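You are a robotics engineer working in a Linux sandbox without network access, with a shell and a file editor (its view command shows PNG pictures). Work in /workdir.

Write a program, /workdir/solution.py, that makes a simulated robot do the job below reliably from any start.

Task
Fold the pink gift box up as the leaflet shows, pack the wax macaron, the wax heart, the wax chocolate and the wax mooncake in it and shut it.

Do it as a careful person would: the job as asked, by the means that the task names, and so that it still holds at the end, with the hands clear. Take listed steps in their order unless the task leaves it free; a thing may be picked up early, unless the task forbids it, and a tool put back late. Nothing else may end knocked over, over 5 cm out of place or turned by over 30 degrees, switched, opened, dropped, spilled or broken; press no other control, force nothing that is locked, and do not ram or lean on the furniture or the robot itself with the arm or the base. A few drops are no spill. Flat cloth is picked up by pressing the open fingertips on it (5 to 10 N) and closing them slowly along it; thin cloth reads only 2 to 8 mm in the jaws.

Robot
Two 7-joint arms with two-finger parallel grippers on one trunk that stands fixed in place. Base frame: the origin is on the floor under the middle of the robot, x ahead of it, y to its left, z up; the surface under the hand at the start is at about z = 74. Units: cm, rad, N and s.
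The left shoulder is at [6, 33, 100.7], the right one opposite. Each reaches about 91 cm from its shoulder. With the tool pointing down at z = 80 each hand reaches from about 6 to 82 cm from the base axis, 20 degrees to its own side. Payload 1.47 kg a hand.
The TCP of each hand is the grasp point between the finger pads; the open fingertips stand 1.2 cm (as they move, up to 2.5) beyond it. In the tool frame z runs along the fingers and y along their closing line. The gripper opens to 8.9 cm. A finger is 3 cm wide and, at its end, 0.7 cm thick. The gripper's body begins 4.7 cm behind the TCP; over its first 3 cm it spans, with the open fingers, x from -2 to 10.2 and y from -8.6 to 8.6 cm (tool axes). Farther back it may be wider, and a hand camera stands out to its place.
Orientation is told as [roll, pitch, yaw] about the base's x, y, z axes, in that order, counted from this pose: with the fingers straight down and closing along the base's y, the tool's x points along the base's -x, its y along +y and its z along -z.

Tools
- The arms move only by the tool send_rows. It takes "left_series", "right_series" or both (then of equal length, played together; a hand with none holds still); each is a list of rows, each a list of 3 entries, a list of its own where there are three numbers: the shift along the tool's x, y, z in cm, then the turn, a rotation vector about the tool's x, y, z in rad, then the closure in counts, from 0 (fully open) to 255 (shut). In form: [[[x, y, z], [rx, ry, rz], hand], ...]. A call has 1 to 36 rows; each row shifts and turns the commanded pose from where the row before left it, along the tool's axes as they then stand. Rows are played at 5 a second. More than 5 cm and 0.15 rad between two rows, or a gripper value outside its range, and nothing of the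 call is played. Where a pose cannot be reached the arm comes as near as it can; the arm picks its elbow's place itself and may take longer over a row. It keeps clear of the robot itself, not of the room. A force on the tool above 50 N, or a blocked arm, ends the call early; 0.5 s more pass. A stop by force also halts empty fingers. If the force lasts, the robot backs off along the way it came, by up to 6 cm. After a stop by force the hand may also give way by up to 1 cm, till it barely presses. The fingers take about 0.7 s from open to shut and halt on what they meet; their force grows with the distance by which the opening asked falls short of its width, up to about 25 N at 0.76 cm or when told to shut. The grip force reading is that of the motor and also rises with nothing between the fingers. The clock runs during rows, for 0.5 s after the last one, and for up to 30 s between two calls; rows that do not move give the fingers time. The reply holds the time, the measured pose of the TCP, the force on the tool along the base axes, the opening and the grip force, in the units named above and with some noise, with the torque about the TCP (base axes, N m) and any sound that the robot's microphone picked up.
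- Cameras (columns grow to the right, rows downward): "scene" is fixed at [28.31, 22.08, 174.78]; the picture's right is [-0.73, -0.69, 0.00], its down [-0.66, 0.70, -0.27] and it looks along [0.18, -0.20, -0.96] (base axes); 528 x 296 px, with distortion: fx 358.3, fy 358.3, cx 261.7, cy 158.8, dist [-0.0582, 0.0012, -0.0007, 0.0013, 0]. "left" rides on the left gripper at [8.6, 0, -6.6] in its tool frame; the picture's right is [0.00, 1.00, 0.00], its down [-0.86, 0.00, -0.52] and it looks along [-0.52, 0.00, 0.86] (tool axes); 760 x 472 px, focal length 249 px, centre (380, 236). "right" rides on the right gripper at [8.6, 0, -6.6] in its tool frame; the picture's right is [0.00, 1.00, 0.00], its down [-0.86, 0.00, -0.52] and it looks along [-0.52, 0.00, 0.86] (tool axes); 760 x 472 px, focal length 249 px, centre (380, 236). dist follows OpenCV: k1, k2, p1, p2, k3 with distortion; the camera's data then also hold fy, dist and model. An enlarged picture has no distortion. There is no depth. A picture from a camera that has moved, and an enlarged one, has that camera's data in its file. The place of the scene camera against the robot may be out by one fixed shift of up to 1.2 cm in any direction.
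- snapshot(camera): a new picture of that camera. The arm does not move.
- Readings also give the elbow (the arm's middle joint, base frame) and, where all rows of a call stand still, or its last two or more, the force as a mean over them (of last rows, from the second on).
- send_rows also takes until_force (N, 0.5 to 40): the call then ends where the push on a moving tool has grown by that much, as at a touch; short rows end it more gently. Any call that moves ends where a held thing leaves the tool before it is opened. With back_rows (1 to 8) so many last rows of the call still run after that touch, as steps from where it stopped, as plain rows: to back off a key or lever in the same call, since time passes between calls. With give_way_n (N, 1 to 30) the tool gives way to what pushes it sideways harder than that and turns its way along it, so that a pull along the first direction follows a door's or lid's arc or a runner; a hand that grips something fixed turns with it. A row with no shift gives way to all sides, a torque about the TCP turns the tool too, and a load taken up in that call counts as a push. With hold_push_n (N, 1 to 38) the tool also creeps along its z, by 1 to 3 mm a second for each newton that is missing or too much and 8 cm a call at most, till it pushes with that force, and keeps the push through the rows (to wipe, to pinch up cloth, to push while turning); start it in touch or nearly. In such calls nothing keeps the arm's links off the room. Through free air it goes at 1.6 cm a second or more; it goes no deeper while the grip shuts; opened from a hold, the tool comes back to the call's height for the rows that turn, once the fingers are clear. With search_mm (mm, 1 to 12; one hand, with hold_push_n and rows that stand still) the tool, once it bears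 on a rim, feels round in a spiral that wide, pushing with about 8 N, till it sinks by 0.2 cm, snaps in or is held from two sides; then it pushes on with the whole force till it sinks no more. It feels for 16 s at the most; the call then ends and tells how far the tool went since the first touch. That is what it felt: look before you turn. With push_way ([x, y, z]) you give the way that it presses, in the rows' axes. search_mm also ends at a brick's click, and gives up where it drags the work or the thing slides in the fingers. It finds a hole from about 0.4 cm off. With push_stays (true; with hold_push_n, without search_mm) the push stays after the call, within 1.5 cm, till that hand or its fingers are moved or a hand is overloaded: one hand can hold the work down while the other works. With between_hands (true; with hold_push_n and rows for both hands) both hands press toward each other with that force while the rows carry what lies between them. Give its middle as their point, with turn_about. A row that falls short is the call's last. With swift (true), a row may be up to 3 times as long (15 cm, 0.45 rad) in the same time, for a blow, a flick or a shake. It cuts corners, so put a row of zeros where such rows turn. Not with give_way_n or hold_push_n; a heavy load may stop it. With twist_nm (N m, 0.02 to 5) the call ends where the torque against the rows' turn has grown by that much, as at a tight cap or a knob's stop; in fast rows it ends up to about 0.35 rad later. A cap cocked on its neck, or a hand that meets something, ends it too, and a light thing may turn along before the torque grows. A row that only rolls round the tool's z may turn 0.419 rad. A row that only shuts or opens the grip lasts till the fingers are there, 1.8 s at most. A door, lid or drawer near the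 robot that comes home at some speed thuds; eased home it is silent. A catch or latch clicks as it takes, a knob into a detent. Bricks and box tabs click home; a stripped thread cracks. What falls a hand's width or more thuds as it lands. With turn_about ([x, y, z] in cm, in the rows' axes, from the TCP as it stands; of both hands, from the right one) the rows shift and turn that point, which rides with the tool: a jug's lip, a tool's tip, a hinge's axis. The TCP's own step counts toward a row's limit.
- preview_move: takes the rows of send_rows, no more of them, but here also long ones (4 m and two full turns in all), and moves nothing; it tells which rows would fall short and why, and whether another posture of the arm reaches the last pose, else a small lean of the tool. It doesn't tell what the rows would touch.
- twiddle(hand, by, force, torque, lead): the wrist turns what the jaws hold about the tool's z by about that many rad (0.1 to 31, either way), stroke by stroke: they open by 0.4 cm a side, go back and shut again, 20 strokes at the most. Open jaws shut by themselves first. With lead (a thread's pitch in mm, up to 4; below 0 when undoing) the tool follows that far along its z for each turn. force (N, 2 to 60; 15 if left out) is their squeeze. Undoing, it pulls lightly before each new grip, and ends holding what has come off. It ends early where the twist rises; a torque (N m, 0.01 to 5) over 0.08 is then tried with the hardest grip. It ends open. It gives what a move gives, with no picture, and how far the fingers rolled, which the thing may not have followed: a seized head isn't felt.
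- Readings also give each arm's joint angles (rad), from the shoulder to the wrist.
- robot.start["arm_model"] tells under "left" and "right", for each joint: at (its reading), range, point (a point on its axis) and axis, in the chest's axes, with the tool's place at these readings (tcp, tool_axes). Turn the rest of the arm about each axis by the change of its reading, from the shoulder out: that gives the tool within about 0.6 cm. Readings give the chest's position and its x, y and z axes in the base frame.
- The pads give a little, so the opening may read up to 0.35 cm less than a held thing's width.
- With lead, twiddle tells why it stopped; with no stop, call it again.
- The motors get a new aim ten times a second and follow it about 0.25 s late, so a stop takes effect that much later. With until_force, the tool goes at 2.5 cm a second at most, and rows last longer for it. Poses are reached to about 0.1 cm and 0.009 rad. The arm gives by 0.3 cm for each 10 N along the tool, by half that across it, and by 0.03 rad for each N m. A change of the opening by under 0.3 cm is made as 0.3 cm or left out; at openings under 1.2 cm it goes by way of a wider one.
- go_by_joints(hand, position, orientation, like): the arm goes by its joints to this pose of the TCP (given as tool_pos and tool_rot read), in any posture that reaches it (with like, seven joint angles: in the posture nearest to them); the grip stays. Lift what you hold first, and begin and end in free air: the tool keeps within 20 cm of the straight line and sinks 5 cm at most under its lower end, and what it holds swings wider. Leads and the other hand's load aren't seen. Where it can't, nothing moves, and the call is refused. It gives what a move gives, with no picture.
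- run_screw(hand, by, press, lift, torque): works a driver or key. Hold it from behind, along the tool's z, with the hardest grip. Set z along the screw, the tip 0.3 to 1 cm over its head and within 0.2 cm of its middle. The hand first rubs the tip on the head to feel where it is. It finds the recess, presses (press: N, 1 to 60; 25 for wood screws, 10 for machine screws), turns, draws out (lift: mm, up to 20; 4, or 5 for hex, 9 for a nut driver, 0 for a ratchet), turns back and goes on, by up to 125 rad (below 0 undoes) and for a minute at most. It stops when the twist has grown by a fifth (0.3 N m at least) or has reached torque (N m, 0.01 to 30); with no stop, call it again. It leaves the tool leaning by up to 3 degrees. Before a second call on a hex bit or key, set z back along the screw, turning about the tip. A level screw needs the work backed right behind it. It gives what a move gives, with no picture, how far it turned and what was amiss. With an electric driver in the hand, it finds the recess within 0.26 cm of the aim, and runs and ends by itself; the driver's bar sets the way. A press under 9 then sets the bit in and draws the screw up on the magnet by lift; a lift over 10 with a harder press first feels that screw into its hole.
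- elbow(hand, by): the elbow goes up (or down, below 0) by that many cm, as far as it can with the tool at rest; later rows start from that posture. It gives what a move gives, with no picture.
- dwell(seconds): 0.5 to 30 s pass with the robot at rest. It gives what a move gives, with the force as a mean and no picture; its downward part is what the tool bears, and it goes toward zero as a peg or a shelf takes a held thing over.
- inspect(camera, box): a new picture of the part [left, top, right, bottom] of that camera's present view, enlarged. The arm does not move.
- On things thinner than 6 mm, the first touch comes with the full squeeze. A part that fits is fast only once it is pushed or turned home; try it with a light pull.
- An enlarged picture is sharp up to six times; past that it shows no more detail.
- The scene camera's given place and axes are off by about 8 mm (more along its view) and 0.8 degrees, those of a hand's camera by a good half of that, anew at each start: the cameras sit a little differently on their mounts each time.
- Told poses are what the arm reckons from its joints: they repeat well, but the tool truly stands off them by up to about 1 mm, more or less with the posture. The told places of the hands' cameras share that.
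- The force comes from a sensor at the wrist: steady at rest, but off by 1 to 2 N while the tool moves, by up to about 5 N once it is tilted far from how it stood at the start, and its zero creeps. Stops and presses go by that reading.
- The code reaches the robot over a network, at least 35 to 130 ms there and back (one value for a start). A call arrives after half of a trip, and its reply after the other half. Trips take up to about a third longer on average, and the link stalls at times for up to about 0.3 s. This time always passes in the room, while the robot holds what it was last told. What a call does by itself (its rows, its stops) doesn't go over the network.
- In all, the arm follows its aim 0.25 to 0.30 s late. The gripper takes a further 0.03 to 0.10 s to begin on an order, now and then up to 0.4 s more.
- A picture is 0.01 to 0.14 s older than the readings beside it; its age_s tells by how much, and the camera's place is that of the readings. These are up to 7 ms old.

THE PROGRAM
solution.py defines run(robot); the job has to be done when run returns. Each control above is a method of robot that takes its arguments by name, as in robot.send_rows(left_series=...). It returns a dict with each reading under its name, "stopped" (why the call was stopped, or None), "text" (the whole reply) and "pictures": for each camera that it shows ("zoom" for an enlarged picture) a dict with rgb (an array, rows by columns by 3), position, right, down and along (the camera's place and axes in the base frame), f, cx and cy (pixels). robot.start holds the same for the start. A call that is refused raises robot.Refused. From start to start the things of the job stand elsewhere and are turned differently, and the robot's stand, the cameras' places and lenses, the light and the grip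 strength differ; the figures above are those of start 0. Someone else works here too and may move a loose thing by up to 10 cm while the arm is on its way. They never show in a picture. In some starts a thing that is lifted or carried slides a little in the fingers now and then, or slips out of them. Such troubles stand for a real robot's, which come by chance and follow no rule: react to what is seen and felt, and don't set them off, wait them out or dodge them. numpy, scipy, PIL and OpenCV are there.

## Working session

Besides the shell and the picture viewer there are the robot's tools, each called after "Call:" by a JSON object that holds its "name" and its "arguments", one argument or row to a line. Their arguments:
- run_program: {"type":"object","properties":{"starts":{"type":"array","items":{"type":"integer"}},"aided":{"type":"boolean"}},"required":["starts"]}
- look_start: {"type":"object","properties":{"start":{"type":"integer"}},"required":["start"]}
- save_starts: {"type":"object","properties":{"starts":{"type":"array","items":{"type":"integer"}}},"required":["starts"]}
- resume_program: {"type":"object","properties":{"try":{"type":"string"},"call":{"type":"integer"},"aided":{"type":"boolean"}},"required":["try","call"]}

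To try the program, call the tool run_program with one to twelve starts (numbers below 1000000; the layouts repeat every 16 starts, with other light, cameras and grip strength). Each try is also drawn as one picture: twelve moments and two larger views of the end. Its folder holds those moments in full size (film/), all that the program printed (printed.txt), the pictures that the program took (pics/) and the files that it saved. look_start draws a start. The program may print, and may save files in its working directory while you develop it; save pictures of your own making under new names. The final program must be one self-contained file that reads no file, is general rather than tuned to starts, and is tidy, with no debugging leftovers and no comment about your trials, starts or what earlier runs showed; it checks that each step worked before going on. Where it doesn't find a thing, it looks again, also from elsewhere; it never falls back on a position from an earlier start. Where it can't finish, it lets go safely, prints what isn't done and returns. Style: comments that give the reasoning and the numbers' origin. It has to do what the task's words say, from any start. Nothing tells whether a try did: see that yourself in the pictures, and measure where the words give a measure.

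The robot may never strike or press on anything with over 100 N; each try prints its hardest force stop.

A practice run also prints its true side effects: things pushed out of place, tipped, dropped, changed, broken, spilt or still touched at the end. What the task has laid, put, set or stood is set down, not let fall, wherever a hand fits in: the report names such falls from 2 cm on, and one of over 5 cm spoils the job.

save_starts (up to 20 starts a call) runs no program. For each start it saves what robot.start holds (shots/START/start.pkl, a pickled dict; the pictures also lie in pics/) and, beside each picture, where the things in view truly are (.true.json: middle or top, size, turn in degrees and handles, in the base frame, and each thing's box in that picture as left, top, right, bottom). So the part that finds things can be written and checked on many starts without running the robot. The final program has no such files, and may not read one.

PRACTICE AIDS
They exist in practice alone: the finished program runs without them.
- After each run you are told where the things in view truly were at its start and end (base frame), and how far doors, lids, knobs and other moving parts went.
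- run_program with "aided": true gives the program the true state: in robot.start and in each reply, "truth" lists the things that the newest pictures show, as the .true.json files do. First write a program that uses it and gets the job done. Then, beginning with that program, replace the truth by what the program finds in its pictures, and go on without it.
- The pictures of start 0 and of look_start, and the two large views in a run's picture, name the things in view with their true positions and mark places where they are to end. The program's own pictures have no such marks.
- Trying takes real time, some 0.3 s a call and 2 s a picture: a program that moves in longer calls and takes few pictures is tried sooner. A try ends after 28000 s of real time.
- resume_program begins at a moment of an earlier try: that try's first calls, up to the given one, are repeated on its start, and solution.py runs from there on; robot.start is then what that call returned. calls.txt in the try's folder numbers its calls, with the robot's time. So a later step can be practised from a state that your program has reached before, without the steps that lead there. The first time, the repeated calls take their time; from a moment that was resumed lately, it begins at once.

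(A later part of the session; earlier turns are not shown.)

```bash
cd /workdir; cat src/e_arm.py src/i_job.py
```

```text
# ---------------------------------------------------------------------------- the arms

OPEN = 8.89  # the opening at 0 counts; it falls evenly to nothing at 255
DOWN = np.diag([-1.0, 1.0, -1.0])  # the tool's axes at zero roll, pitch and yaw
WRIST = 17.4  # from the shut fingertips back to the wrist's bend
REACH = 69.0  # level distance from the shoulder up to which the wrist still works freely
STIFFNESS = 20.0  # N for each cm by which a hand is held off its commanded pose


def beyond(width):
    """How far the fingertips stand beyond the TCP; they swing on an arc as they close."""
    return np.interp(width, [0, 1.9, 4.4, 6.7, OPEN], [2.43, 2.51, 2.38, 1.94, 1.24])


class Hand:
    """One arm, steered by a point on its fingertips that is given in the box frame.

    A pose is (TCP, tool axes, opening) in the base frame; `pose` holds the commanded one.
    """

    def __init__(self, rig, name, side):
        self.rig, self.name, self.side = rig, name, side
        self.shoulder = vec(6, 33 * side, 100.7)
        self.camera = Camera()
        self.pad = np.zeros(3)  # steer the pad on this side; if zero, the middle between them
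        self.zero = np.zeros(3)
        self.push = 0
        self.pose = *self.measured, self.read("width")

    def read(self, key):
        return self.rig.reading[f"{self.name}_{key}"]

    @property
    def measured(self):
        axes = Rotation.from_euler("xyz", self.read("tool_rot")).as_matrix() @ DOWN
        return vec(*self.read("tool_pos")), axes

    def sync(self):
        """Take the measured pose as the commanded one, as the robot does after a stop."""
        self.pose = *self.measured, self.pose[2]

    def steered(self, place, axes, width):
        side = np.sign(axes[:, 1] @ self.rig.box.axes @ self.pad)
        return place + axes @ vec(0, side * width / 2, beyond(width))

    @property
    def tip(self):
        """Where the steered point is."""
        return self.rig.box.from_world(self.steered(*self.measured, self.pose[2]))

    @property
    def goal(self):
        """Where the steered point is told to be."""
        return self.rig.box.from_world(self.steered(*self.pose))

    @property
    def force(self):
        mean = self.rig.reading.get(self.name + "_mean force", self.read("contact_force"))
        return vec(*mean) @ self.rig.box.axes - self.zero

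    def tare(self):
        self.zero = self.zero + self.force

    def at(self, point, axes=None, width=None):
        """The pose that brings the steered point there; axes and opening stay unless given."""
        axes = self.pose[1] if axes is None else self.rig.box.axes @ axes
        width = self.pose[2] if width is None else width
        return self.rig.box.to_world(point) - self.steered(0, axes, width), axes, width

    def go(self, *poses, **options):
        return self.rig.move({self: poses}, **options)

    def to(self, point, axes=None, width=None, **options):
        return self.go(self.at(point, axes, width), **options)

    def by(self, shift, **options):
        return self.to(self.goal + shift, **options)

    def along(self, points, **options):
        return self.go(*map(self.at, points), **options)

    def grip(self, width):
        """Open or shut the fingers where they are, and return the opening that results."""
        self.go(*[(*self.pose[:2], width)] * 4)
        return self.read("width")

    def outward(self, place):
        return heading(place[:2] - self.shoulder[:2])

    def stretch(self, place):
        return norm(place[:2] - self.shoulder[:2])

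    def reaching(self, point):
        """Tool axes that point down at a point, leant back as far as its distance asks for."""
        place = self.rig.box.to_world(point)
        lean = np.clip((self.stretch(place) - REACH) / WRIST, 0, 0.6)
        return aim(lean * level(self.outward(place) - self.rig.box["yaw"]) - Z, -X)

    def posture(self, place, axes):
        """Joint angles for a pose with the arm in one upright plane, clear of the room's walls.

        Found by damped least squares on the robot's own arm model, its third joint held at 0.
        """
        model, chest = self.rig.arm_model[self.name], vec(*self.rig.reading["chest position"])

        def forward(angles):
            turned, shift, points, ways = np.eye(3), np.zeros(3), [], []
            for point, axis, change in zip(chest + model["point"], model["axis"], angles - model["at"]):
                points.append(turned @ point + shift)
                ways.append(turned @ axis)
                step = turn(axis, np.degrees(change))
                shift, turned = shift + turned @ (point - step @ point), turned @ step
            tool = turned @ np.transpose(model["tool_axes"])
            return turned @ (chest + model["tcp"]) + shift, tool, np.array(points), np.array(ways)

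        # The first and last joints count the other way round in the left arm.
        twist = wrap(heading(axes[:, 0]) - self.outward(place))
        angles = vec(-self.side * np.radians(self.outward(place)), 0.3, 0, 1.9, 0, 0.95,
                     self.side * np.radians(twist))
        free = [0, 1, 3, 4, 5, 6]
        for _ in range(60):
            tcp, tool, points, ways = forward(angles)
            miss = np.r_[(place - tcp) / 30, Rotation.from_matrix(axes @ tool.T).as_rotvec()]
            if norm(miss) < 1e-3:
                break
            slopes = np.vstack([np.cross(ways, tcp - points).T / 30, ways.T])[:, free]
            step = slopes.T @ np.linalg.solve(slopes @ slopes.T + 1e-3 * np.eye(6), miss)
            angles[free] += step * min(1, 0.2 / abs(step).max())
        return np.clip(np.radians(wrap(np.degrees(angles))), -3.05, 3.05)

    def rise(self, height):
        if self.rig.holder is self:
            self.rig.holder = None
        if self.goal[2] < height - 0.5:
            self.by(Z * (height - self.goal[2]), step=4.5)

    def swing(self, pose):
        """Go through free air by the joints, which also brings a drifted elbow back."""
        place, axes, width = pose
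        turns = Rotation.from_matrix(axes @ DOWN).as_euler("xyz")
        self.rig.call("go_by_joints", hand=self.name, position=place.tolist(),
                      orientation=turns.tolist(), like=self.posture(place, axes).tolist())
        self.pose = place, axes, self.pose[2]
        if abs(width - self.pose[2]) > 0.05:
            self.go(pose)

    def travel(self, point, axes, width=0.0):
        """Rise, then swing to a pose that is well above everything."""
        self.pad = np.zeros(3)
        self.rise(min(point[2], 12))
        self.swing(self.at(point, axes, width))

    def press(self, point, axes, push):
        """Come down on a point with shut fingers, and hold the box there with that push."""
        self.pad = np.zeros(3)
        self.to(point + 1.6 * Z, axes, 0.0)
        self.tare()
        self.to(point - Z, step=0.25, until_force=3)
        self.push = push
        self.bear_down()
        self.rig.holder = self

    def bear_down(self):
        for _ in range(7):
            if abs(self.force[2] - self.push) < 1.5 and norm(self.force[:2]) < 2:
                return
            self.go(self.trimmed(limit=0.5))
        if self.force[2] < self.push / 2:
            raise Trouble("the hand found nothing to press on")

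    def trimmed(self, against=0, limit=0.3):
        """The pose that restores the push and leaves just that sideways force on the hand."""
        miss = self.force - against - self.push * Z
        return self.at(self.goal + np.clip(miss / (1.15 * STIFFNESS), -limit, limit))

    def rows(self, poses, step):
        """Cut straight moves through the poses into steps that one row may make."""
        cut, (place, axes, _) = [], self.pose
        for goal, goal_axes, width in poses:
            turning = Rotation.from_matrix(axes.T @ goal_axes).as_rotvec()
            count = int(max(norm(goal - place) / step, norm(turning) / 0.135) + 1 - 1e-6) or 1
            cut += [(place + (goal - place) * share,
                     axes @ Rotation.from_rotvec(turning * share).as_matrix(), width)
                    for share in np.arange(1, count + 1) / count]
            place, axes = goal, goal_axes
        return cut

    def row(self, pose):
        """The row that takes the commanded pose on to this one."""
        (place, axes, _), self.pose = self.pose, pose
        return [(axes.T @ (pose[0] - place)).tolist(),
                Rotation.from_matrix(axes.T @ pose[1]).as_rotvec().tolist(),
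                float(np.clip(255 * (1 - pose[2] / OPEN), 0, 255))]


class Rig:
    """Both arms and the box that they work on."""

    def __init__(self, robot):
        self.robot, self.reading, self.arm_model = robot, robot.start, robot.start["arm_model"]
        self.box = Box(55, 0, 180)  # in front of the robot, until the pictures tell better
        self.hands = self.left, self.right = Hand(self, "left", 1), Hand(self, "right", -1)
        self.holder = None  # the hand that presses the box on the table
        self.carrier = None  # the hand that holds a sweet
        self.clicked = False

    def call(self, tool, **arguments):
        held_at = self.holder and self.holder.steered(*self.holder.measured, 0)
        try:
            self.reading = getattr(self.robot, tool)(**arguments)
        except self.robot.Refused as refusal:
            raise Trouble(f"the robot refused a move ({refusal})") from None
        if self.holder:  # the card sticks to the fingers better than to the table
            shift = self.holder.steered(*self.holder.measured, 0) - held_at
            self.box["x"], self.box["y"] = (self.box.origin + shift)[:2]
        self.clicked |= "click" in self.reading["text"]
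        return self.reading["stopped"] or ""

    def wait(self, seconds):
        self.call("dwell", seconds=seconds)

    def picture(self, hand):
        return Picture(self.robot.snapshot(camera=hand.name)["pictures"][hand.name], hand.camera)

    def move(self, paths, step=3.0, restarts=4, **options):
        """Move hands together through their poses. Tells whether a touch ended the move."""
        paths = {hand: hand.rows(poses, step) for hand, poses in paths.items()}
        count = max(map(len, paths.values()))
        paths = {hand: path + path[-1:] * (count - len(path)) for hand, path in paths.items()}
        for first in range(0, count, 36):
            series = {hand.name + "_series": [hand.row(pose) for pose in path[first:first + 36]]
                      for hand, path in paths.items()}
            stopped = self.call("send_rows", **series, **options)
            if not stopped and "out of reach" not in self.reading["text"]:
                continue
            short = max(norm(hand.measured[0] - hand.pose[0]) for hand in paths)
            for hand in self.hands if stopped else paths:
                hand.sync()
            if "as much as was asked" in stopped:
                return True
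            if "left the tool" in stopped and not self.carrier and restarts:
                # Card that springs off an open finger ends a call too; the rest is still due.
                row = re.search(r"row (\d+)", stopped)
                rest = min(first + (int(row[1]) if row else 36), count) - 1
                paths = {hand: path[rest:] for hand, path in paths.items()}
                if self.holder and self.holder not in paths:
                    self.holder.bear_down()  # a stop takes the push off both hands
                return self.move(paths, step, restarts - 1, **options)
            if stopped or short > 1:
                raise Trouble(stopped or "a pose was out of reach")
        return False


# ---------------------------------------------------------------------------- the job

# The floor plan of the flat blank with the fingers that work round it.
FOLDING_ROOM = np.array([(u, v, 0) for u, v in mirrored(
    [(3, -17.8), (8.3, -15.3), (12.6, -10.8), (14.6, -4), (14.6, 5), (12.6, 10), (11.3, 20), (6.4, 24.8)])])
# Two rows that keep 0.6 cm or more from where the wings and the flap come down.
SLOTS = {"macaron": vec(-3.2, 2.7, 0), "heart": vec(3.2, 2.7, 0),
         "chocolate": vec(-3.0, -2.0, 0), "mooncake": vec(3.2, -1.9, 0)}


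def choose_places(bench):
    """Where the box is to stand for the sides, for the front wall and for the lid."""
    table, options = bench.table, []
    for x, y in product(np.arange(44, 56, 0.25), (1.5, 0, -2, -4)):
        place, inset = Box(x, y, 180), x - table.edge
        # The near side is lifted from the table or from beyond its edge, but not from the
        # edge itself; and the base's middle has to be well on the table.
        cost = 20 * max(5 - inset, 0) + 20 * max(min(inset - 9.6, 14.2 - inset), 0)
        cost += 10 * max(bench.right.stretch(place.to_world(vec(-15, 1, 0))) - REACH, 0)
        room = table.covered(place.to_world(np.vstack([FOLDING_ROOM, [(-17.5, -6, 0), (-17.5, 8, 0)]])))
        cost += 0.3 * np.sum(room * (table.clutter > 1.5))
        cost += 3 * sum(table.read(room, sweet.outline).any() for sweet in bench.sweets.values())
        cost += (y < 0) + (inset < 9) + 0.03 * abs(x - 50)
        options.append((cost, x, y))
    _, x, y = min(options)
    firm = max(x, table.edge + 9.3)  # the whole tray on the table, to bear the press on its wall
    # Farther to the right, the arm that reaches round the lid would come near the room's wall.
    return Box(x, y, 180), Box(firm, y, 180), Box(firm, max(y, 1), 180)


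def lid_room(bench, place):
    """Where no sweet may lie once the lid is up, since the left hand then packs them all."""
    points = bench.table.points
    u, v = np.moveaxis((points - place.origin[:2]) @ place.axes[:2, :2], -1, 0)
    beyond_reach = np.linalg.norm(points - bench.left.shoulder[:2], axis=2) > REACH + 4.5
    return (v > 0) | ((abs(u) < 14.6) & (v > -7.8)) | ((abs(u) < 1.2) & (v > -16)) | beyond_reach


def clear_for_folding(bench, place):
    bench.settle(place, bench.table.covered(place.to_world(FOLDING_ROOM)) > 0)


def clear_for_lid(bench, place):
    if bench.box["lid"] < 30:  # once it is coming down, it covers the wall to pull the tray by
        bench.settle(place, lid_room(bench, place))


def pack(bench):
    for name, slot in SLOTS.items():
        if not bench.sweets[name].packed:
            bench.carry(name, slot=slot)


def each(creases, top):
    """Scans of single creases over all the angles at which they may stand."""
    return [((crease,), [(angle,) for angle in range(-8, top, 4)]) for crease in creases]


def at_least(creases, angle):
    return lambda bench: min(bench.box[crease] for crease in creases) > angle


SIDES, WINGS = [end + " side" for end in ENDS], [end + " wing" for end in ENDS]
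EARS = [f"{end} {wall} ear" for end in ENDS for wall in ("back", "front")]
# Panels that hang together are scanned together, over the shapes that they may be left in.
FRONT_SCAN = (("front wall", "wall top", "inner wall"),
              [(angle, 0, 0) for angle in range(0, 31, 5)]
              + list(product(range(35, 71, 5), (15, 35, 55), (0, 20, 40, 60))) + [(90, 90, 90)])
BACK_SCAN = (("back wall", "lid"), list(product(range(0, 67, 6), range(-6, 37, 6))))
LID_SCAN = (("back wall", "lid", "flap"),
            [(np.interp(angle, [0, 40, 93], [42, 60, 87]), angle,
              np.interp(angle, [0, 60, 93], [38, 50, 86])) for angle in range(0, 94, 3)])

# Each step: its words, what is cleared first and for which of the box's places, the work,
# the creases to measure afterwards, and the check on what the pictures then show.
Step = namedtuple("Step", "words clear place work scans done")
STEPS = [
    Step("lay the blank ready", clear_for_folding, 0, Bench.calibrate, (), lambda bench: True),
    Step("fold the sides up", clear_for_folding, 0, fold_sides, each(SIDES, 100),
         at_least(SIDES, 66)),
    Step("fold the ears in", clear_for_folding, 1, fold_ears, each(SIDES + EARS, 100),
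         at_least(EARS, 60)),
    Step("raise the front wall", clear_for_folding, 1, raise_front, [FRONT_SCAN],
         at_least(["front wall"], 35)),
    Step("roll it over", clear_for_folding, 1, roll_front, [FRONT_SCAN],
         at_least(["front wall"], 82)),
    Step("raise the back wall", clear_for_lid, 2, raise_back_wall, [BACK_SCAN],
         at_least(["back wall"], 30)),
    Step("fold the wings and the flap in", clear_for_lid, 2, fold_lid_edges,
         [BACK_SCAN] + each(WINGS + ["flap"], 120),
         lambda bench: at_least(WINGS, 86)(bench) and bench.box["flap"] > 25),
    Step("pack the sweets", clear_for_lid, 2, pack, (),
         lambda bench: all(sweet.packed for sweet in bench.sweets.values())),
    Step("shut the lid", clear_for_lid, 2, shut_lid, [LID_SCAN],
         lambda bench: bench.box["back wall"] + bench.box["lid"] > 172),
]


def let_go(bench):
    """Set down what is carried, loosen the jaws and draw both hands back along their fingers."""
    if bench.carrier and bench.carrier.read("width") > 2:
        bench.lower_load()
    bench.carrier = None
    if bench.holder:
        bench.holder.rise(bench.holder.goal[2] + 2.5)
    for hand in bench.hands:
        if hand.read("width") > 0.1:
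            hand.grip(min(hand.read("width") + 1.5, OPEN))
    for hand in bench.hands:
        if hand.goal[2] < 16:
            hand.by(-6 * hand.pose[1][:, 2] @ bench.box.axes, step=1.5)


def do(bench, step, places):
    """Do a step until the pictures show that it has worked."""
    for _ in range(4):
        try:
            step.clear(bench, places[step.place])
            step.work(bench)
            worked = True
        except Trouble as trouble:
            print("Trying again, since", trouble)
            let_go(bench)
            worked = False
        bench.stand_by(step.scans)
        if worked and step.done(bench):
            return
    raise Trouble("it did not work in four tries")


def run(robot):
    bench, due = Bench(robot), list(STEPS)
    try:
        bench.survey()
        places = choose_places(bench)
        bench.stand_by()
        while due:
            do(bench, due[0], places)
            due.pop(0)
        print("The box is folded, packed and shut.")
    except Trouble as trouble:
        print(f"Stopped, since {trouble}. Not done: {'; '.join(step.words for step in due)}.")
        with suppress(Trouble):
            let_go(bench)
    for hand in bench.hands:
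        with suppress(Trouble):
            bench.step_aside(hand)
```

```bash
cd /workdir; cat src/h_lid.py src/d_table.py src/b_picture.py
```

```text
# ---------------------------------------------------------------------------- the lid

FRONT_FOOT = vec(0, -6.05, 0)  # the tray tips about this edge


def lid_frame(back_wall, lid=0.0, tip=0.0):
    """The lid crease's middle and the lid's axes (u, along it, off its inner face)."""
    crease = vec(0, 5.9, HALF) + turn(X, back_wall) @ vec(0, 3.9, 0)
    return FRONT_FOOT + turn(X, tip) @ (crease - FRONT_FOOT), turn(X, tip + back_wall + lid)


def raise_back_wall(bench):
    """Leaflet step 6: the back wall up, with the lid.

    A push on the lid's far edge only bends the lid's own crease. So the tray is tipped until
    the lid stands in the air, and the other hand takes it by its faces and turns it.
    """
    left, right = bench.hands
    start = max(bench.box["back wall"], 0)
    most = max(35 - start, 0)

    def tray(tip):
        place = FRONT_FOOT + turn(X, tip) @ (vec(0, -5.5, 1.8) - FRONT_FOOT)
        return left.at(place, turn(X, tip) @ leaning(0, 0, -X))

    def on_lid(angle, tip, along=8.8, width=None):
        crease, axes = lid_frame(angle, 0, tip)
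        return right.at(crease + along * axes[:, 1], axes @ aim(-Y, -X), width)

    right.travel(vec(2, 20, 24), leaning(0, 0, -X))
    bench.pinch_front(1.8)
    right.swing(on_lid(start, most, 17, 5.0))
    left.go(*map(tray, np.linspace(0, most, 8)))
    right.go(on_lid(start, most))
    if not 0.1 < right.grip(0.0) < 0.7:
        raise Trouble("the lid is not in the jaws")
    angles = np.linspace(start, 90, 19)
    tips = np.maximum(most - 0.78 * (angles - start), 0)
    bench.move({left: list(map(tray, tips)), right: list(map(on_lid, angles, tips))})
    bench.wait(SETTING_TIME)
    right.go(*[on_lid(angle, 0) for angle in range(85, 54, -5)])
    right.grip(4.0)
    right.go(on_lid(53, 0, 17))
    bench.box["back wall"] = 46
    left.grip(3.0)


def fold_wing(bench, sign):
    """Roll a wing up between the pads, then sweep it on and squeeze it against the lid."""
    hand, rest, lid = bench.right, bench.box["back wall"], bench.box["lid"]
    held = rest + 11  # the lid is lifted off its rest, so that it follows the hand without play

    def on_wing(angle, back_wall, along=7.6, width=None):
        crease, axes = lid_frame(back_wall, lid)
        out = vec(sign * cos(angle), 0, sin(angle))
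        fingers = -cos(10) * Y - sin(10) * out
        point = vec(7.25 * sign, 7.6, 0) + 2.3 * out - fingers * (along - 7.6)
        return hand.at(crease + axes @ point, axes @ aim(fingers, -sign * out), width)

    def astride(back_wall, inset, slant, width, along=7.6):
        """One pad's edge under the lid, `inset` from the wing's crease; the other over it."""
        crease, axes = lid_frame(back_wall, lid)
        across = vec(sign * sin(slant), 0, cos(slant))
        aside = vec(sign * cos(slant), 0, -sin(slant))
        point = vec(sign * (7.25 - inset), along, -HALF) + across * width / 2 + 1.4 * aside
        return hand.at(crease + axes @ point, axes @ aim(-Y, -sign * aside), width)

    def sweep(angle):
        """The upper pad on the wing's back, 2.2 cm from its crease."""
        jaws = 2.2 * level(angle) + HALF * level(angle - 90) + vec(1.7, HALF, 0)
        return astride(held, 1.7, 90 - heading(jaws), norm(jaws))

    name = "near wing" if sign > 0 else "far wing"
    if bench.box[name] < 45:
        start = max(bench.box[name], 0)
        hand.swing(on_wing(start, rest, 17, 5.5))
        hand.go(on_wing(start, rest))
        if not 0.1 < hand.grip(0.0) < 0.7:
            raise Trouble("the wing is not in the jaws")
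        hand.go(*[on_wing(angle, held) for angle in np.linspace(start, 116, 15)])
        bench.wait(SETTING_TIME)
        hand.go(*[on_wing(angle, held) for angle in (100, 90, 80, 70)], on_wing(70, rest + 3))
        hand.grip(3.0)
        hand.go(on_wing(70, rest + 3, 15))
        hand.go(astride(rest - 8, 1.7, 50, 7.0, 15.5))
    else:
        hand.swing(astride(rest - 8, 1.7, 50, 7.0, 17))
    hand.go(astride(rest - 8, 1.7, 50, 7.0), astride(held, 1.7, 50, 7.0))
    for angles in ((55, 70, 85, 85), (100, 115, 130, 130)):
        hand.go(*map(sweep, angles), step=0.7)
    hand.go(astride(held, 2.2, 0, 2.1), astride(held, 3.7, 0, 2.1), step=0.5)
    hand.go(*[astride(held, 3.7, 0, width) for width in (1.6, 1.25, 1.25)])  # to 165 degrees
    bench.wait(SETTING_TIME)
    hand.go(astride(held, 3.5, 0, 2.0), astride(held, 3, 0, 3.0), astride(held, 2.5, 0, 4.5),
            astride(rest - 3, 2.5, 0, 6.0), astride(rest - 3, 2.5, 0, 6.0, 16))
    bench.box[name] = 97


def fold_flap(bench):
    """Crease the flap only part of the way: its spring against the front wall keeps the lid shut."""
    hand, rest, lid = bench.right, bench.box["back wall"], bench.box["lid"]
    low, top, start = rest - 7, 70, max(bench.box["flap"], 0)

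    def on_flap(angle, back_wall, along=0.55, width=None):
        crease, axes = lid_frame(back_wall, lid)
        flap = axes @ turn(X, angle)
        return hand.at(crease + 10.85 * axes[:, 1] + along * flap[:, 1], flap @ aim(-Y, -X), width)

    hand.swing(on_flap(start, rest, 6, 6.0))
    hand.go(on_flap(start, rest))
    if not 0.1 < hand.grip(0.0) < 0.7:
        raise Trouble("the flap is not in the jaws")
    hand.go(*map(on_flap, np.linspace(start, top, 11), np.linspace(rest, low, 11)))
    bench.wait(SETTING_TIME)
    hand.go(*[on_flap(angle, low + 2) for angle in (60, 52, 44)])
    hand.grip(4.0)
    hand.go(on_flap(44, low + 2, 8))
    bench.box["flap"], bench.box["back wall"] = 38, rest - 5


def fold_lid_edges(bench):
    """Leaflet step 7: the lid's two wings and its flap in."""
    bench.right.travel(vec(2, 22, 24), leaning(0, 0, -X))
    bench.pinch_front(1.8)
    bench.left.by(-0.5 * Z)  # about 8 N on the table, against the other hand's twisting
    for end in ("near", "far"):
        if bench.box[end + " wing"] < 86:
            fold_wing(bench, ENDS[end])
    if bench.box["flap"] < 25:
        fold_flap(bench)
    bench.left.by(0.5 * Z)
    bench.left.grip(3.0)


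def shut_lid(bench):
    """Leaflet step 8: the lid down, with its flap tucked inside the front wall."""
    left, right = bench.hands
    box, behind = bench.box, leaning(0, 35, -X)

    def on_lid(back_wall, lid, along, gap):
        crease, axes = lid_frame(back_wall, lid)
        return crease + axes @ vec(-1, along, -HALF - gap)

    left.travel(vec(1, -10, 12), leaning(0, -20, -Y))
    left.press(vec(1, -6.3, 4.1), leaning(0, -20, -Y), 15)
    right.rise(22)
    right.travel(vec(-1, 28, 18), behind)
    # The fingers' back raises the lid by its end, and then their tip brings it over.
    right.along([vec(-1, 24, 6)]
                + [on_lid(angle, 0, 10.85, 0) + vec(0, 0.2, -1) for angle in range(25, 91, 5)]
                + [on_lid(90, angle, 9.5 - angle / 16, 0.4) for angle in range(10, 51, 4)])
    # Opened, one finger lies on the lid and the other behind the back wall. So this hand
    # alone keeps the lid down and bears the push on the flap, and the other is free.
    right.pad = -Y
    right.go(*[right.at(on_lid(90, 50, along, -0.12), width=width)
               for along, width in ((5, 0.0), (4, 0.0), (4, 1.5), (4, 3.0), (4, 4.4), (4, 4.4))])
    bench.holder = None
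    left.along([left.goal + vec(0, -0.3, 1.2), vec(1, -11, 7)])
    right.along([on_lid(90, angle, 3.9, -0.12) - shove * Y
                 for angle, shove in ((55, 0), (60, 0), (65, 0.2), (67, 0.4))])
    box["x"], box["y"] = box.to_world(-0.45 * Y)[:2]  # the box now bears on the rear finger
    wanted = right.goal

    def step(edge, lean=0):
        """Move the thin edge of the left fingers, while the right ones are kept where wanted."""
        axes = leaning(0, -lean, -Y)
        hold = right.goal + np.clip(wanted - right.tip, -0.3, 0.3) * [0, 0.8, 0.8]
        bench.move({left: [left.at(edge + 1.55 * axes[:, 0], axes)], right: [right.at(hold)]})

    step(vec(1, -8.85, 5.8))
    hinge = on_lid(90, 66, 10.85, -HALF) * [0, 1, 1] + vec(1, 0.05, 0)
    for angle in (15, 28, 40, 52, 62, 72, 80):
        edge = hinge - 3.15 * vec(0, cos(angle), sin(angle)) - 1.6 * Z
        edge[2] = max(edge[2], 4.55)  # just over the wall top
        step(edge)
    # The flap's tip is now inside the wall. Lower it in, while the finger leans out of the way.
    for lean in (5, 9, 13, 16, 18):
        wanted = wanted + vec(0, -0.04, -0.17)
        step(edge - 0.008 * lean * Y, lean)
        step(edge - 0.008 * lean * Y, lean)
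    left.by(vec(0, -3, 0.5))
    for _ in range(5):
        wanted[2] = max(wanted[2] - 0.25, 4.0)
        step(vec(1, -8, 5.5), 18)
    right.by(vec(0, 1.5, 3))
    box.state.update({"back wall": 87, "lid": 93, "flap": 86, "far wing": 93, "near wing": 93})
    # Gripping and pushing have tilted the wall top a little; press it level again.
    right.rise(12)
    bench.step_aside(right)
    left.to(vec(0, -5.6, 8), leaning(0, 0, -X))
    bench.refine([left])
    press_ridge(bench)


# ---------------------------------------------------------------------------- the sweets

SIZES = {  # sides of the smallest rectangle round each, and its height; in the task's order
    "macaron": (4.2, 4.1, 2.0), "heart": (3.9, 3.7, 1.8),
    "chocolate": (4.8, 3.2, 1.7), "mooncake": (4.1, 4.0, 1.9),
}


def wax_mask(name, picture):
    """Pixels in that sweet's colour. The limits lie half way to the table's and the card's."""
    red, blue, light = picture.red, picture.blue, picture.light
    if name == "macaron":  # green: red -0.34, blue -0.45
        return (red < -0.14) & (blue < -0.2)
    if name == "heart":  # red: red 0.93, blue 0.08
        return (red > 0.68) & (blue > -0.25)
    if name == "chocolate":  # brown: red 0.41, blue -0.26, light -1.13
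        return (red > 0.22) & (blue < -0.13) & (light < -0.6)
    return (red > 0.12) & (blue < -0.45)  # yellow: red 0.30, blue -0.78


class Sweet:
    """A sweet's outline on the table, as one picture shows it."""

    def __init__(self, name, outline):
        self.name, self.outline, self.height = name, outline, SIZES[name][2]
        self.packed = False
        _, sides, angle = cv2.minAreaRect(np.float32(outline))
        moments = cv2.moments(np.float32(outline))
        self.centre = vec(moments["m10"], moments["m01"]) / moments["m00"]
        self.yaw = angle + 90 * (sides[1] > sides[0])
        self.misfit = abs(vec(max(sides), min(sides)) - SIZES[name][:2]).max()

    def width(self, angle):
        return np.ptp(self.outline @ vec(cos(angle), sin(angle)))

    def middle(self, angle):
        """The middle of its extent along and across a direction."""
        axes = turn(Z, angle)[:2, :2]
        extent = self.outline @ axes
        return axes @ (extent.max(0) + extent.min(0)) / 2


def find_sweet(name, pictures):
    """The best sighting of a sweet, or None. Colour, size and a plain surround must agree."""
    best, least = None, np.inf
    for picture in pictures:
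        mask = cv2.morphologyEx(np.uint8(wax_mask(name, picture)), cv2.MORPH_OPEN, np.ones((3, 3)))
        mask = cv2.dilate(mask, np.ones((3, 3)))  # the blurred rim belongs to the sweet too
        for contour in cv2.findContours(mask, cv2.RETR_EXTERNAL, cv2.CHAIN_APPROX_NONE)[0]:
            hull = cv2.convexHull(contour)
            if cv2.contourArea(contour) < max(120, 0.75 * cv2.contourArea(hull)):
                continue
            hull = hull[:, 0].astype(float)
            if not picture.shows(hull, 3).all():
                continue
            # The silhouette spans both the foot and the top, so the outline is what its
            # shadows on those two levels have in common.
            foot, top = (np.float32(picture.ground(hull, share * SIZES[name][2]))
                         for share in (0.1, 0.9))
            area, outline = cv2.intersectConvexConvex(foot, top)
            if not 6 < area < 25:
                continue
            sweet = Sweet(name, outline[:, 0].astype(float))
            ring = hull.mean(0) + 1.3 * (contour[:, 0] - hull.mean(0))
            plain = picture.read(np.maximum(picture.bare, picture.pink), ring).mean()
            distance = norm(picture.place - vec(*sweet.centre, TABLE))
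            doubt = sweet.misfit + distance / 25 + (1 - plain)
            if sweet.misfit < 0.75 and plain > 0.55 and distance < 55 and doubt < least:
                best, least = sweet, doubt
    return best


# ---------------------------------------------------------------------------- the table

def disc(radius):
    size = 2 * round(radius / Table.CELL) + 1
    return cv2.getStructuringElement(cv2.MORPH_ELLIPSE, (size, size))


class Table:
    """A map of the table top: its near edge, and how high the things that stand on it reach."""

    CELL, CORNER, SHAPE = 0.4, vec(16, -60), (200, 300)

    def __init__(self, pictures, box, sweets):
        self.points = self.CORNER + self.CELL * np.moveaxis(np.indices(self.SHAPE), 0, -1)
        self.edge = self.near_edge(pictures)
        self.on_top = self.points[..., 0] > self.edge + 1
        # Space is empty wherever some picture sees bare table through it. The box and the
        # sweets are left out, since they move.
        outlines = [box.points(BLANK.panel, BLANK.point)] + [s.outline for s in sweets]
        known = cv2.dilate(np.max([self.covered(o) for o in outlines], 0), disc(1.2))
        filled = self.on_top & (known == 0)
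        self.clutter = np.zeros(self.SHAPE, np.float32)
        views = [(p, cv2.erode(p.bare, np.ones((3, 3)))) for p in pictures]
        for height in np.arange(0, 26, 0.5):
            points = np.column_stack([self.points[filled], np.full(filled.sum(), TABLE + height)])
            filled[filled] = np.max([p.read(bare, p.project(points)) for p, bare in views], 0) < 0.5
            if height == 0:  # specks of grain and slivers along outlines are no things
                filled = cv2.morphologyEx(np.uint8(filled), cv2.MORPH_OPEN, disc(0.8)) > 0
            self.clutter += 0.5 * filled

    @staticmethod
    def near_edge(pictures):
        """The x at which the warm-coloured floor gives way to the grey top."""
        xs = np.arange(20, 60, 0.25)
        points = np.stack(np.meshgrid(xs, np.arange(-40, 40, 0.5), TABLE, indexing="ij"), -1)
        steps = 0
        for picture in pictures:
            pixels = picture.project(points[:, :, 0])
            warmth = picture.read(picture.red - picture.blue, pixels)
            clear = picture.shows(pixels) & (picture.read(picture.pink + picture.finger, pixels) < 0.5)
            step = np.clip(warmth[:-4] - warmth[4:], -0.05, 0.05) * clear[:-4]
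            steps = steps + (step * picture.read(picture.bare, pixels[4:])).sum(1)
        return xs[2:-2][np.argmax(steps)]

    def cells(self, points):
        cells = np.round((points[..., :2] - self.CORNER) / self.CELL).astype(np.int32)
        return np.clip(cells, 0, np.array(self.SHAPE, np.int32) - 1)

    def read(self, layer, points):
        return layer[tuple(np.moveaxis(self.cells(points), -1, 0))]

    def covered(self, points):
        """Mask of the cells inside the convex hull of the points."""
        hull = cv2.convexHull(np.ascontiguousarray(self.cells(points)[:, ::-1]))
        return cv2.fillConvexPoly(np.zeros(self.SHAPE, np.uint8), hull, 1)

    def heights(self, box, sweets):
        """How high things reach in each cell, with the box and these sweets put in."""
        heights = self.clutter.copy()
        for sweet in sweets:
            heights = np.maximum(heights, self.covered(sweet.outline) * np.float32(sweet.height + 0.3))
        flat = np.mgrid[-12:12:0.25, -15:24:0.25].reshape(2, -1).T
        flat = flat[BLANK.panel_at(flat) >= 0]
        card = box.points(BLANK.panel_at(flat), flat)
        np.maximum.at(heights, tuple(self.cells(card).T), card[:, 2] + HALF - TABLE)
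        return heights

# ---------------------------------------------------------------------------- pictures

class Camera:
    """What is learnt about one hand camera: its colour cast and how it sits on its mount."""

    def __init__(self):
        self.grey = None  # the table top's red, green and blue in this camera
        self.mount = np.zeros(6)  # shift along and turn about the picture's own axes


class Picture:
    """A hand-camera picture, its colours given as log ratios against the grey table top.

    Such ratios hardly change with the light, with shadows or with the camera's colour cast.
    """

    def __init__(self, shot, camera):
        self.camera = camera
        self.told_place = np.array(shot["position"], float)
        self.told_axes = np.column_stack([shot["right"], shot["down"], shot["along"]])
        self.focal, self.centre = shot["f"], vec(shot["cx"], shot["cy"])
        rgb = cv2.GaussianBlur(np.array(shot["rgb"], np.float32), (0, 0), 0.8) + 4
        self.size = vec(rgb.shape[1], rgb.shape[0])
        if camera.grey is None:
            camera.grey = self.table_colour(rgb)
        rgb /= camera.grey
        self.red = np.log(rgb[..., 0] / rgb[..., 1])
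        self.blue = np.log(rgb[..., 2] / rgb[..., 1])
        self.light = np.log(rgb[..., 1])
        self.flush = rgb[..., 0] - rgb[..., 1]  # linear in the pixels, so its edges are unbiased
        # The card reads red 0.35, blue 0.04, and up to red 0.6 in the shade of its own walls.
        self.pink = np.clip(np.minimum.reduce([
            self.red / 0.3, (0.8 - self.red) / 0.15, (0.22 - abs(self.blue - 0.04)) / 0.1]), 0, 1)
        # The table's colour keeps within 0.01 of its mean; floor and paper are 0.1 or more off.
        self.bare = np.float32((np.hypot(self.red, self.blue) < 0.055) & (self.light > -0.9))
        self.finger = np.float32((self.light < -0.9) & (self.red < 0.17))
        self.bare[-60:], self.finger[-50:] = 0, 1  # the gripper's own grey body fills these rows

    def table_colour(self, rgb):
        """Median of the colourless pixels where the hands work, which is mostly bare table."""
        x, y = np.meshgrid(np.arange(46, 66, 0.5), np.arange(-42, 42, 0.5))
        pixels = self.project(np.column_stack([x.ravel(), y.ravel(), np.full(x.size, TABLE)]))
        pixels = pixels[self.shows(pixels)].astype(int)
        colours = rgb[pixels[:, 1], pixels[:, 0]]
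        ratios = np.log(colours[:, [0, 2]] / colours[:, [1]])
        plain = (abs(ratios) < 0.22).all(1) & (colours[:, 1] > 0.5 * np.median(colours[:, 1]))
        green = np.median(colours[plain, 1])
        red, blue = np.exp(np.median(ratios[plain], 0))
        return np.float32([red, 1, blue]) * green

    @property
    def place(self):
        return self.told_place + self.told_axes @ self.camera.mount[:3]

    @property
    def axes(self):
        return self.told_axes @ Rotation.from_rotvec(self.camera.mount[3:], True).as_matrix()

    def project(self, points):
        local = (points - self.place) @ self.axes
        return self.centre + self.focal * local[..., :2] / np.maximum(local[..., 2:], 1e-3)

    def rays(self, pixels):
        plane = (pixels - self.centre) / self.focal
        return np.column_stack([plane, np.ones(len(plane))]) @ self.axes.T

    def ground(self, pixels, height):
        """Where the pixels' rays meet the level plane at that height over the table."""
        rays = self.rays(pixels)
        reach = (TABLE + height - self.place[2]) / np.minimum(rays[:, 2:], -1e-3)
        return (self.place + rays * reach)[:, :2]

    def shows(self, pixels, margin=2):
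        return ((pixels >= margin) & (pixels < self.size - 1 - margin)).all(-1)

    @staticmethod
    def read(layer, pixels):
        return map_coordinates(layer, [pixels[..., 1], pixels[..., 0]], order=1, prefilter=False)
```

```bash
cd /workdir; cat dev/dbg.py; cat dev/rs.py; cat dev/x1.py; cat dev/sl.sh; cat dev/mk.sh; cat dev/rl.py; cat dev/pg.py
```

```text
# ======================= debugging (not part of the final program)
import json as _json, sys as _sys, time as _time, pickle as _pickle, traceback as _tb
np.set_printoptions(precision=2, suppress=True, linewidth=220)
_TH = {}; _LF = open('log.txt', 'w'); _N = [0]
_MAP = {n: 'pink gift box ' + n.replace('near', 'right').replace('far', 'left').replace('wing', 'lid wing').replace('flap', 'lid flap') for n in NAMES[1:]}
def _ab(n): return ''.join(w[0] for w in n.split()) if ' ' in n else n[:3]
def _log(*a): _LF.write(' '.join(map(str, a)) + '\n'); _LF.flush()
def _say(*a): _log('##', *a)
def _loud(*a): _sys.stdout.write(' '.join(map(str, (_N[0],) + a)) + '\n'); _log('##', *a)
def print(*a): (_say if 'is folded' in a[0] else _loud)(*a)
def _where():
    f = _sys._getframe(2); out = []
    while f:
        if f.f_code.co_name not in ('call', 'move', 'go', 'to', 'by', 'along', '_call', '<lambda>', 'run', 'work', '_run', '<module>', '_w', '_look', 'do', 'refine'): out.append('%s:%d' % (f.f_code.co_name, f.f_lineno))
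        if f.f_code.co_name in ('run', '_run'): break
        f = f.f_back
    return '<'.join(out[:2])
class _Proxy:
    def __init__(s, r): s.r = r; s.start = r.start; s.Refused = r.Refused; s.bench = None
    def __getattr__(s, k):
        f = getattr(s.r, k)
        def _w(**a):
            try: r = f(**a)
            except s.r.Refused as e: _say('REFUSED', k, _where(), e); raise
            _N[0] += 1; fresh = {}
            for t in r.get('truth') or []: _TH[t['name']] = t; fresh[t['name']] = t
            extra = [l[:170] for l in r['text'].split('\n') if not l.startswith(('left_', 'right_', 'clock', 'chest', 'left joints', 'right joints', 'taken', 'stops so', 'hardest')) and 'as much as was asked' not in l]
            b = s.bench
            if 'clock' in r and b:
                old = b.reading; b.reading = r; x = _TH.get('pink gift box')
                _log(_N[0], '%.0f' % r['clock'], _where(), k[:4], *['| %s %s F%s w%.2f' % (h.name[0], h.tip, h.force.round(1), h.read('width')) for h in b.hands],
                     '|', x and (x['centre'][:2], x['yaw'], x['tilt']), ' '.join('%s%d' % (_ab(n), round(fresh[m]['now'])) for n, m in _MAP.items() if m in fresh and abs(fresh[m]['now']) > 1.5), *extra)
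                b.reading = old
            else: _log(_N[0], _where(), k, a.get('camera'))
            if [l for l in extra if 'click' not in l]: _say('  !', _N[0], _where(), *extra)
            return r
        return _w
_look0 = Bench.look; _LOOKS = []
def _look(self, hands, scans=()):
    before = dict(self.box.state); n0 = _N[0]
    try: P = _look0(self, hands, scans)
    finally:
        _LOOKS.append(dict(n=n0, hands=[h.name for h in hands], before=before, after=dict(self.box.state), scans=scans, where=_where(), cams={h.name: (h.camera.grey, h.camera.mount.copy()) for h in self.hands}, truth={k: dict(v) for k, v in _TH.items() if 'gift' in k or 'wax' in k}))
        _pickle.dump(_LOOKS, open('looks.pkl', 'wb'))
    b = self.box; x = _TH.get('pink gift box'); f = _say if scans else _log
    f('look', _N[0], _where(), 's%.2f' % b.support(P), vec(b['x'], b['y'], wrap(b['yaw'] - 180)), 'err' if x else '', vec(b['x'] - x['centre'][0], b['y'] - x['centre'][1], wrap(b['yaw'] - x['yaw'])) if x else '',
      ' '.join('%s%d%s' % (_ab(n), round(b[n]), '/%d' % round(_TH[_MAP[n]]['now']) if _MAP[n] in _TH else '') for c, _ in scans for n in c))
    if scans or len(hands) == 2:
        self_state = dict(box=dict(b.state), cams=[(h.camera.grey, h.camera.mount) for h in self.hands], sweets={k: s.outline for k, s in self.sweets.items()}, n=_N[0], edge=self.table.edge, clutter=np.float16(self.table.clutter))
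        _pickle.dump(self_state, open('state_%03d.pkl' % _N[0], 'wb'))
    return P
Bench.look = _look
def _wrap(cls, name, fmt):
    f0 = getattr(cls, name) if isinstance(cls, type) else globals()[name]
    def _w(*a, **k):
        r = f0(*a, **k); fmt(r, *a, **k); return r
    setattr(cls, name, _w) if isinstance(cls, type) else globals().__setitem__(name, _w)
def _sw(self): return ' '.join('%s%s%s' % (k[:3], s.centre.round(1), (s.centre - _TH['wax ' + k]['centre'][:2]).round(1) if 'wax ' + k in _TH else '') for k, s in self.sweets.items())
_wrap(Bench, 'survey', lambda r, s: _say('survey edge', s.table.edge, vec(s.box['x'], s.box['y'], s.box['yaw']), _sw(s)))
_wrap(Bench, 'calibrate', lambda r, s: _log('cal', [h.camera.mount for h in s.hands]))
_wrap(None, 'choose_places', lambda r, s: _say('places', [(p['x'], p['y']) for p in r] and [(float(p['x']), float(p['y'])) for p in r]))
_wrap(Bench, 'plan_grasp', lambda g, s, h, sw, spot, put: _say('plan', _N[0], h.name, sw.name, sw.centre.round(1), '->', spot.round(1), 'pick %d put %d lean %d' % (g.pick, g.put, np.degrees(np.arcsin(g.leant[0, 2])))))
_wrap(Bench, 'carry', lambda r, s, *a, **k: _log('carried', _sw(s)))
_wrap(Bench, 'seek', lambda r, s, n: _say('seek', _N[0], n))
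_init0 = Bench.__init__
def _init(self, robot): _init0(self, robot); robot.bench = self
Bench.__init__ = _init
def _restore(bench, st):
    bench.box.state.update(st['box']); bench.sweets = {k: Sweet(k, np.array(o)) for k, o in st['sweets'].items()}
    for sw in bench.sweets.values():
        u, v, _ = bench.box.from_world(vec(*sw.centre, TABLE)); sw.packed = abs(u) < 4.6 and -2.9 < v < 4.0
    for h, (g, m) in zip(bench.hands, st['cams']): h.camera.grey = np.float32(g); h.camera.mount[:] = m
    t = bench.table = Table.__new__(Table); t.points = t.CORNER + t.CELL * np.moveaxis(np.indices(t.SHAPE), 0, -1); t.edge = st['edge']; t.on_top = t.points[..., 0] > t.edge + 1; t.clutter = np.float32(st['clutter'])
def _resume(robot, blob, first, last=99, pre=None):
    import base64, zlib
    bench = Bench(robot); _restore(bench, _pickle.loads(zlib.decompress(base64.b64decode(blob))))
    _N[0] = _BASE
    for h in bench.hands:
        if h.pose[2] < 0.1: h.pose = *h.pose[:2], 0.0
    places = choose_places(bench) if _PLACES is None else [Box(x, y, 180) for x, y in _PLACES]
    if pre: pre(bench)
    try:
        for step in STEPS[first:last + 1]: do(bench, step, places)
    except Trouble as t: _say('STOPPED', t); let_go(bench)
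    return bench
def _true(bench, hand):
    bench.picture(hand); x = _TH['pink gift box']; b = bench.box
    b['x'], b['y'], b['yaw'] = x['centre'][0], x['centre'][1], x['yaw']
    for n, m in _MAP.items():
        if m in _TH: b[n] = _TH[m]['now']
def _bench(robot, n):
    import base64, zlib
    bench = Bench(robot); _restore(bench, _pickle.loads(zlib.decompress(base64.b64decode(_BLOB)))); _N[0] = n
    return bench
_run0 = run
def run(robot):
    t = _time.time(); p = _Proxy(robot)
    try: globals().get('_test', _run0)(p)
    except Exception: _loud(_tb.format_exc()[-900:])
    _loud('end calls', _N[0], 'clock', p.bench.reading['clock'], 'real %.0f' % (_time.time() - t))
#!/usr/bin/env python3
"""rs.py RUN CALL FIRST [LAST] [extra.py]: build a solution that resumes from the state pickled at that call"""
import sys,glob,zlib,base64,re,os,ast
run,st=(sys.argv[1]+':*').split(':')[:2]; run,call,first=int(run),int(sys.argv[2]),int(sys.argv[3]); last=int(sys.argv[4]) if len(sys.argv)>4 else 99
d=glob.glob('/workdir/runs/%03d_start%s'%(run,st))[0]
blob=base64.b64encode(zlib.compress(open(d+'/state_%03d.pkl'%call,'rb').read())).decode()
m=re.search(r'places (\[.*\])',open(d+'/log.txt').read())
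extra=open(sys.argv[5]).read() if len(sys.argv)>5 else '_pre = None\n'
open('/workdir/dev/_rs.py','w').write('\n_BASE=%d; _PLACES=%s\n_BLOB=%r\ndef _test(robot):\n    _log("## places", _PLACES); _resume(robot,_BLOB,%d,%d,_pre)\n'%(call,m[1] if m else None,blob,first,last)+extra)
os.system('sh /workdir/dev/mk.sh dev/dbg.py dev/_rs.py'); print(os.path.basename(d),call)
_pre=None
def _test(robot):
    b=_bench(robot,_BASE)
    hand, arc = b.left, Arc(-5.9 * Y, -Y, 8.3)
    hand.travel(vec(0, -14, 10), leaning(0, 0, -X))
    hold_base(b, b.right)
    b.refine([hand])
    hand.pad=arc.out
    _loud('r',drag_up(b,hand,arc,-X,6.5,1.2,21,15))
    _loud('r',drag_up(b,hand,arc,-X,6.5,1.2,40,0))
#!/bin/sh
# sl.sh RUN FROM TO [hand l|r|b] : compact log
f=$(ls -d /workdir/runs/$(printf %03d ${1%%:*})_start$(echo $1 | grep -q : && echo ${1##*:} || echo "*"))/log.txt
python3 - "$f" $2 $3 ${4:-b} "${5:-}" <<'P'
import sys,re
f,a,b,h,keep=sys.argv[1],int(sys.argv[2]),int(sys.argv[3]),sys.argv[4],sys.argv[5].split(',') if sys.argv[5] else None
n=0
for l in open(f):
    m=re.match(r'(\d+) ',l)
    if m: n=int(m[1])
    if not a<=n<=b or 'snapshot' in l: continue
    p=l.rstrip().split(' | ')
    if len(p)>=4:
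        head=p[0].split(); t=p[3]
        t=re.sub(r'\(\[(.*?), (.*?)\], (.*?), (.*?)\)',r'(\1 \2 \3 t\4)',t)
        if keep: t=re.sub(r' ([a-z]+)(-?\d+)(?= |$)',lambda m:m[0] if m[1] in keep else '',t)
        sq=lambda s:re.sub(r'\s+',' ',s).replace('[ ','[').replace(' ]',']')
        print(head[0],head[2].split('<')[0],*([sq(p[1])] if h in'lb' else []),*([sq(p[2])] if h in 'rb' else []),t[:200])
    else: print(l.rstrip()[:230])
P
#!/bin/sh
# mk.sh            -> final program;  mk.sh dev/dbg.py [test.py] -> with logging
cd /workdir; cat src/[a-z]_*.py "$@" > solution.py; python3 -m py_compile solution.py; python3 -m pyflakes solution.py 2>/dev/null
import sys; sys.path.insert(0,'/workdir/dev')
from lk import *
exec(''.join(open(f).read() for f in sorted(glob.glob('/workdir/src/[e-i]_*.py'))))
def relook(l,scans):
    be=Bench.__new__(Bench); b=be.box=boxof(l['before']); P=l['P'](); t=time.time(); it=iter(P)
    be.picture=lambda h:next(it); be.note_sweets=lambda p:0
    try: be.look(l['hands'],scans)
    except Trouble as e: print(e,end=' ')
    sc=[n for c,_ in scans for n in c]
    print(l['n'],len(P),'s%.2f'%b.support(P),err(b,l),' '.join('%s%d/%d'%(ab(k),round(b[k]),round(l['truth'].get(MAP[k],{'now':-99})['now'])) for k in sc),'%.1fs'%(time.time()-t))
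    return b,P
def scans_of(l):
    key=[n for c,_ in l['scans'] for n in c]
    if key==['back wall']: return [BACK_SCAN]
    if 'near wing' in key: return STEPS[5].scans
    m=[s.scans for s in STEPS if [n for c,_ in s.scans for n in c]==key]
    return m[0] if key and m else ()
if __name__=='__main__':
  for run in sys.argv[1].split(','):
    ims=[]; sel=list(map(int,sys.argv[2].split(','))) if len(sys.argv)>2 else None
    for l in looks(run):
        if sel and l['n'] not in sel: continue
        b,P=relook(l,scans_of(l))
        if sel: ims+=[draw(b,p,f) for p,f in zip(P,l['files'])]
    if sel: grid(ims,2,.9)
import sys; sys.path.insert(0,'/workdir/dev')
from lk import *
exec(''.join(open(f).read() for f in sorted(glob.glob('/workdir/src/[e-i]_*.py'))))
def fake(path):
    st=pickle.load(open(path,'rb')); be=Bench.__new__(Bench); be.box=boxof(st['box']); be.sweets={k:Sweet(k,np.array(o)) for k,o in st['sweets'].items()}
    t=be.table=Table.__new__(Table); t.points=t.CORNER+t.CELL*np.moveaxis(np.indices(t.SHAPE),0,-1); t.edge=st['edge']; t.on_top=t.points[...,0]>t.edge+1; t.clutter=np.float32(st['clutter'])
    be.hands=[]
    for n,s in (('left',1),('right',-1)):
        h=Hand.__new__(Hand); h.name,h.side,h.shoulder=n,s,vec(6,33*s,100.7); be.hands.append(h)
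    be.left,be.right=be.hands; return be
```

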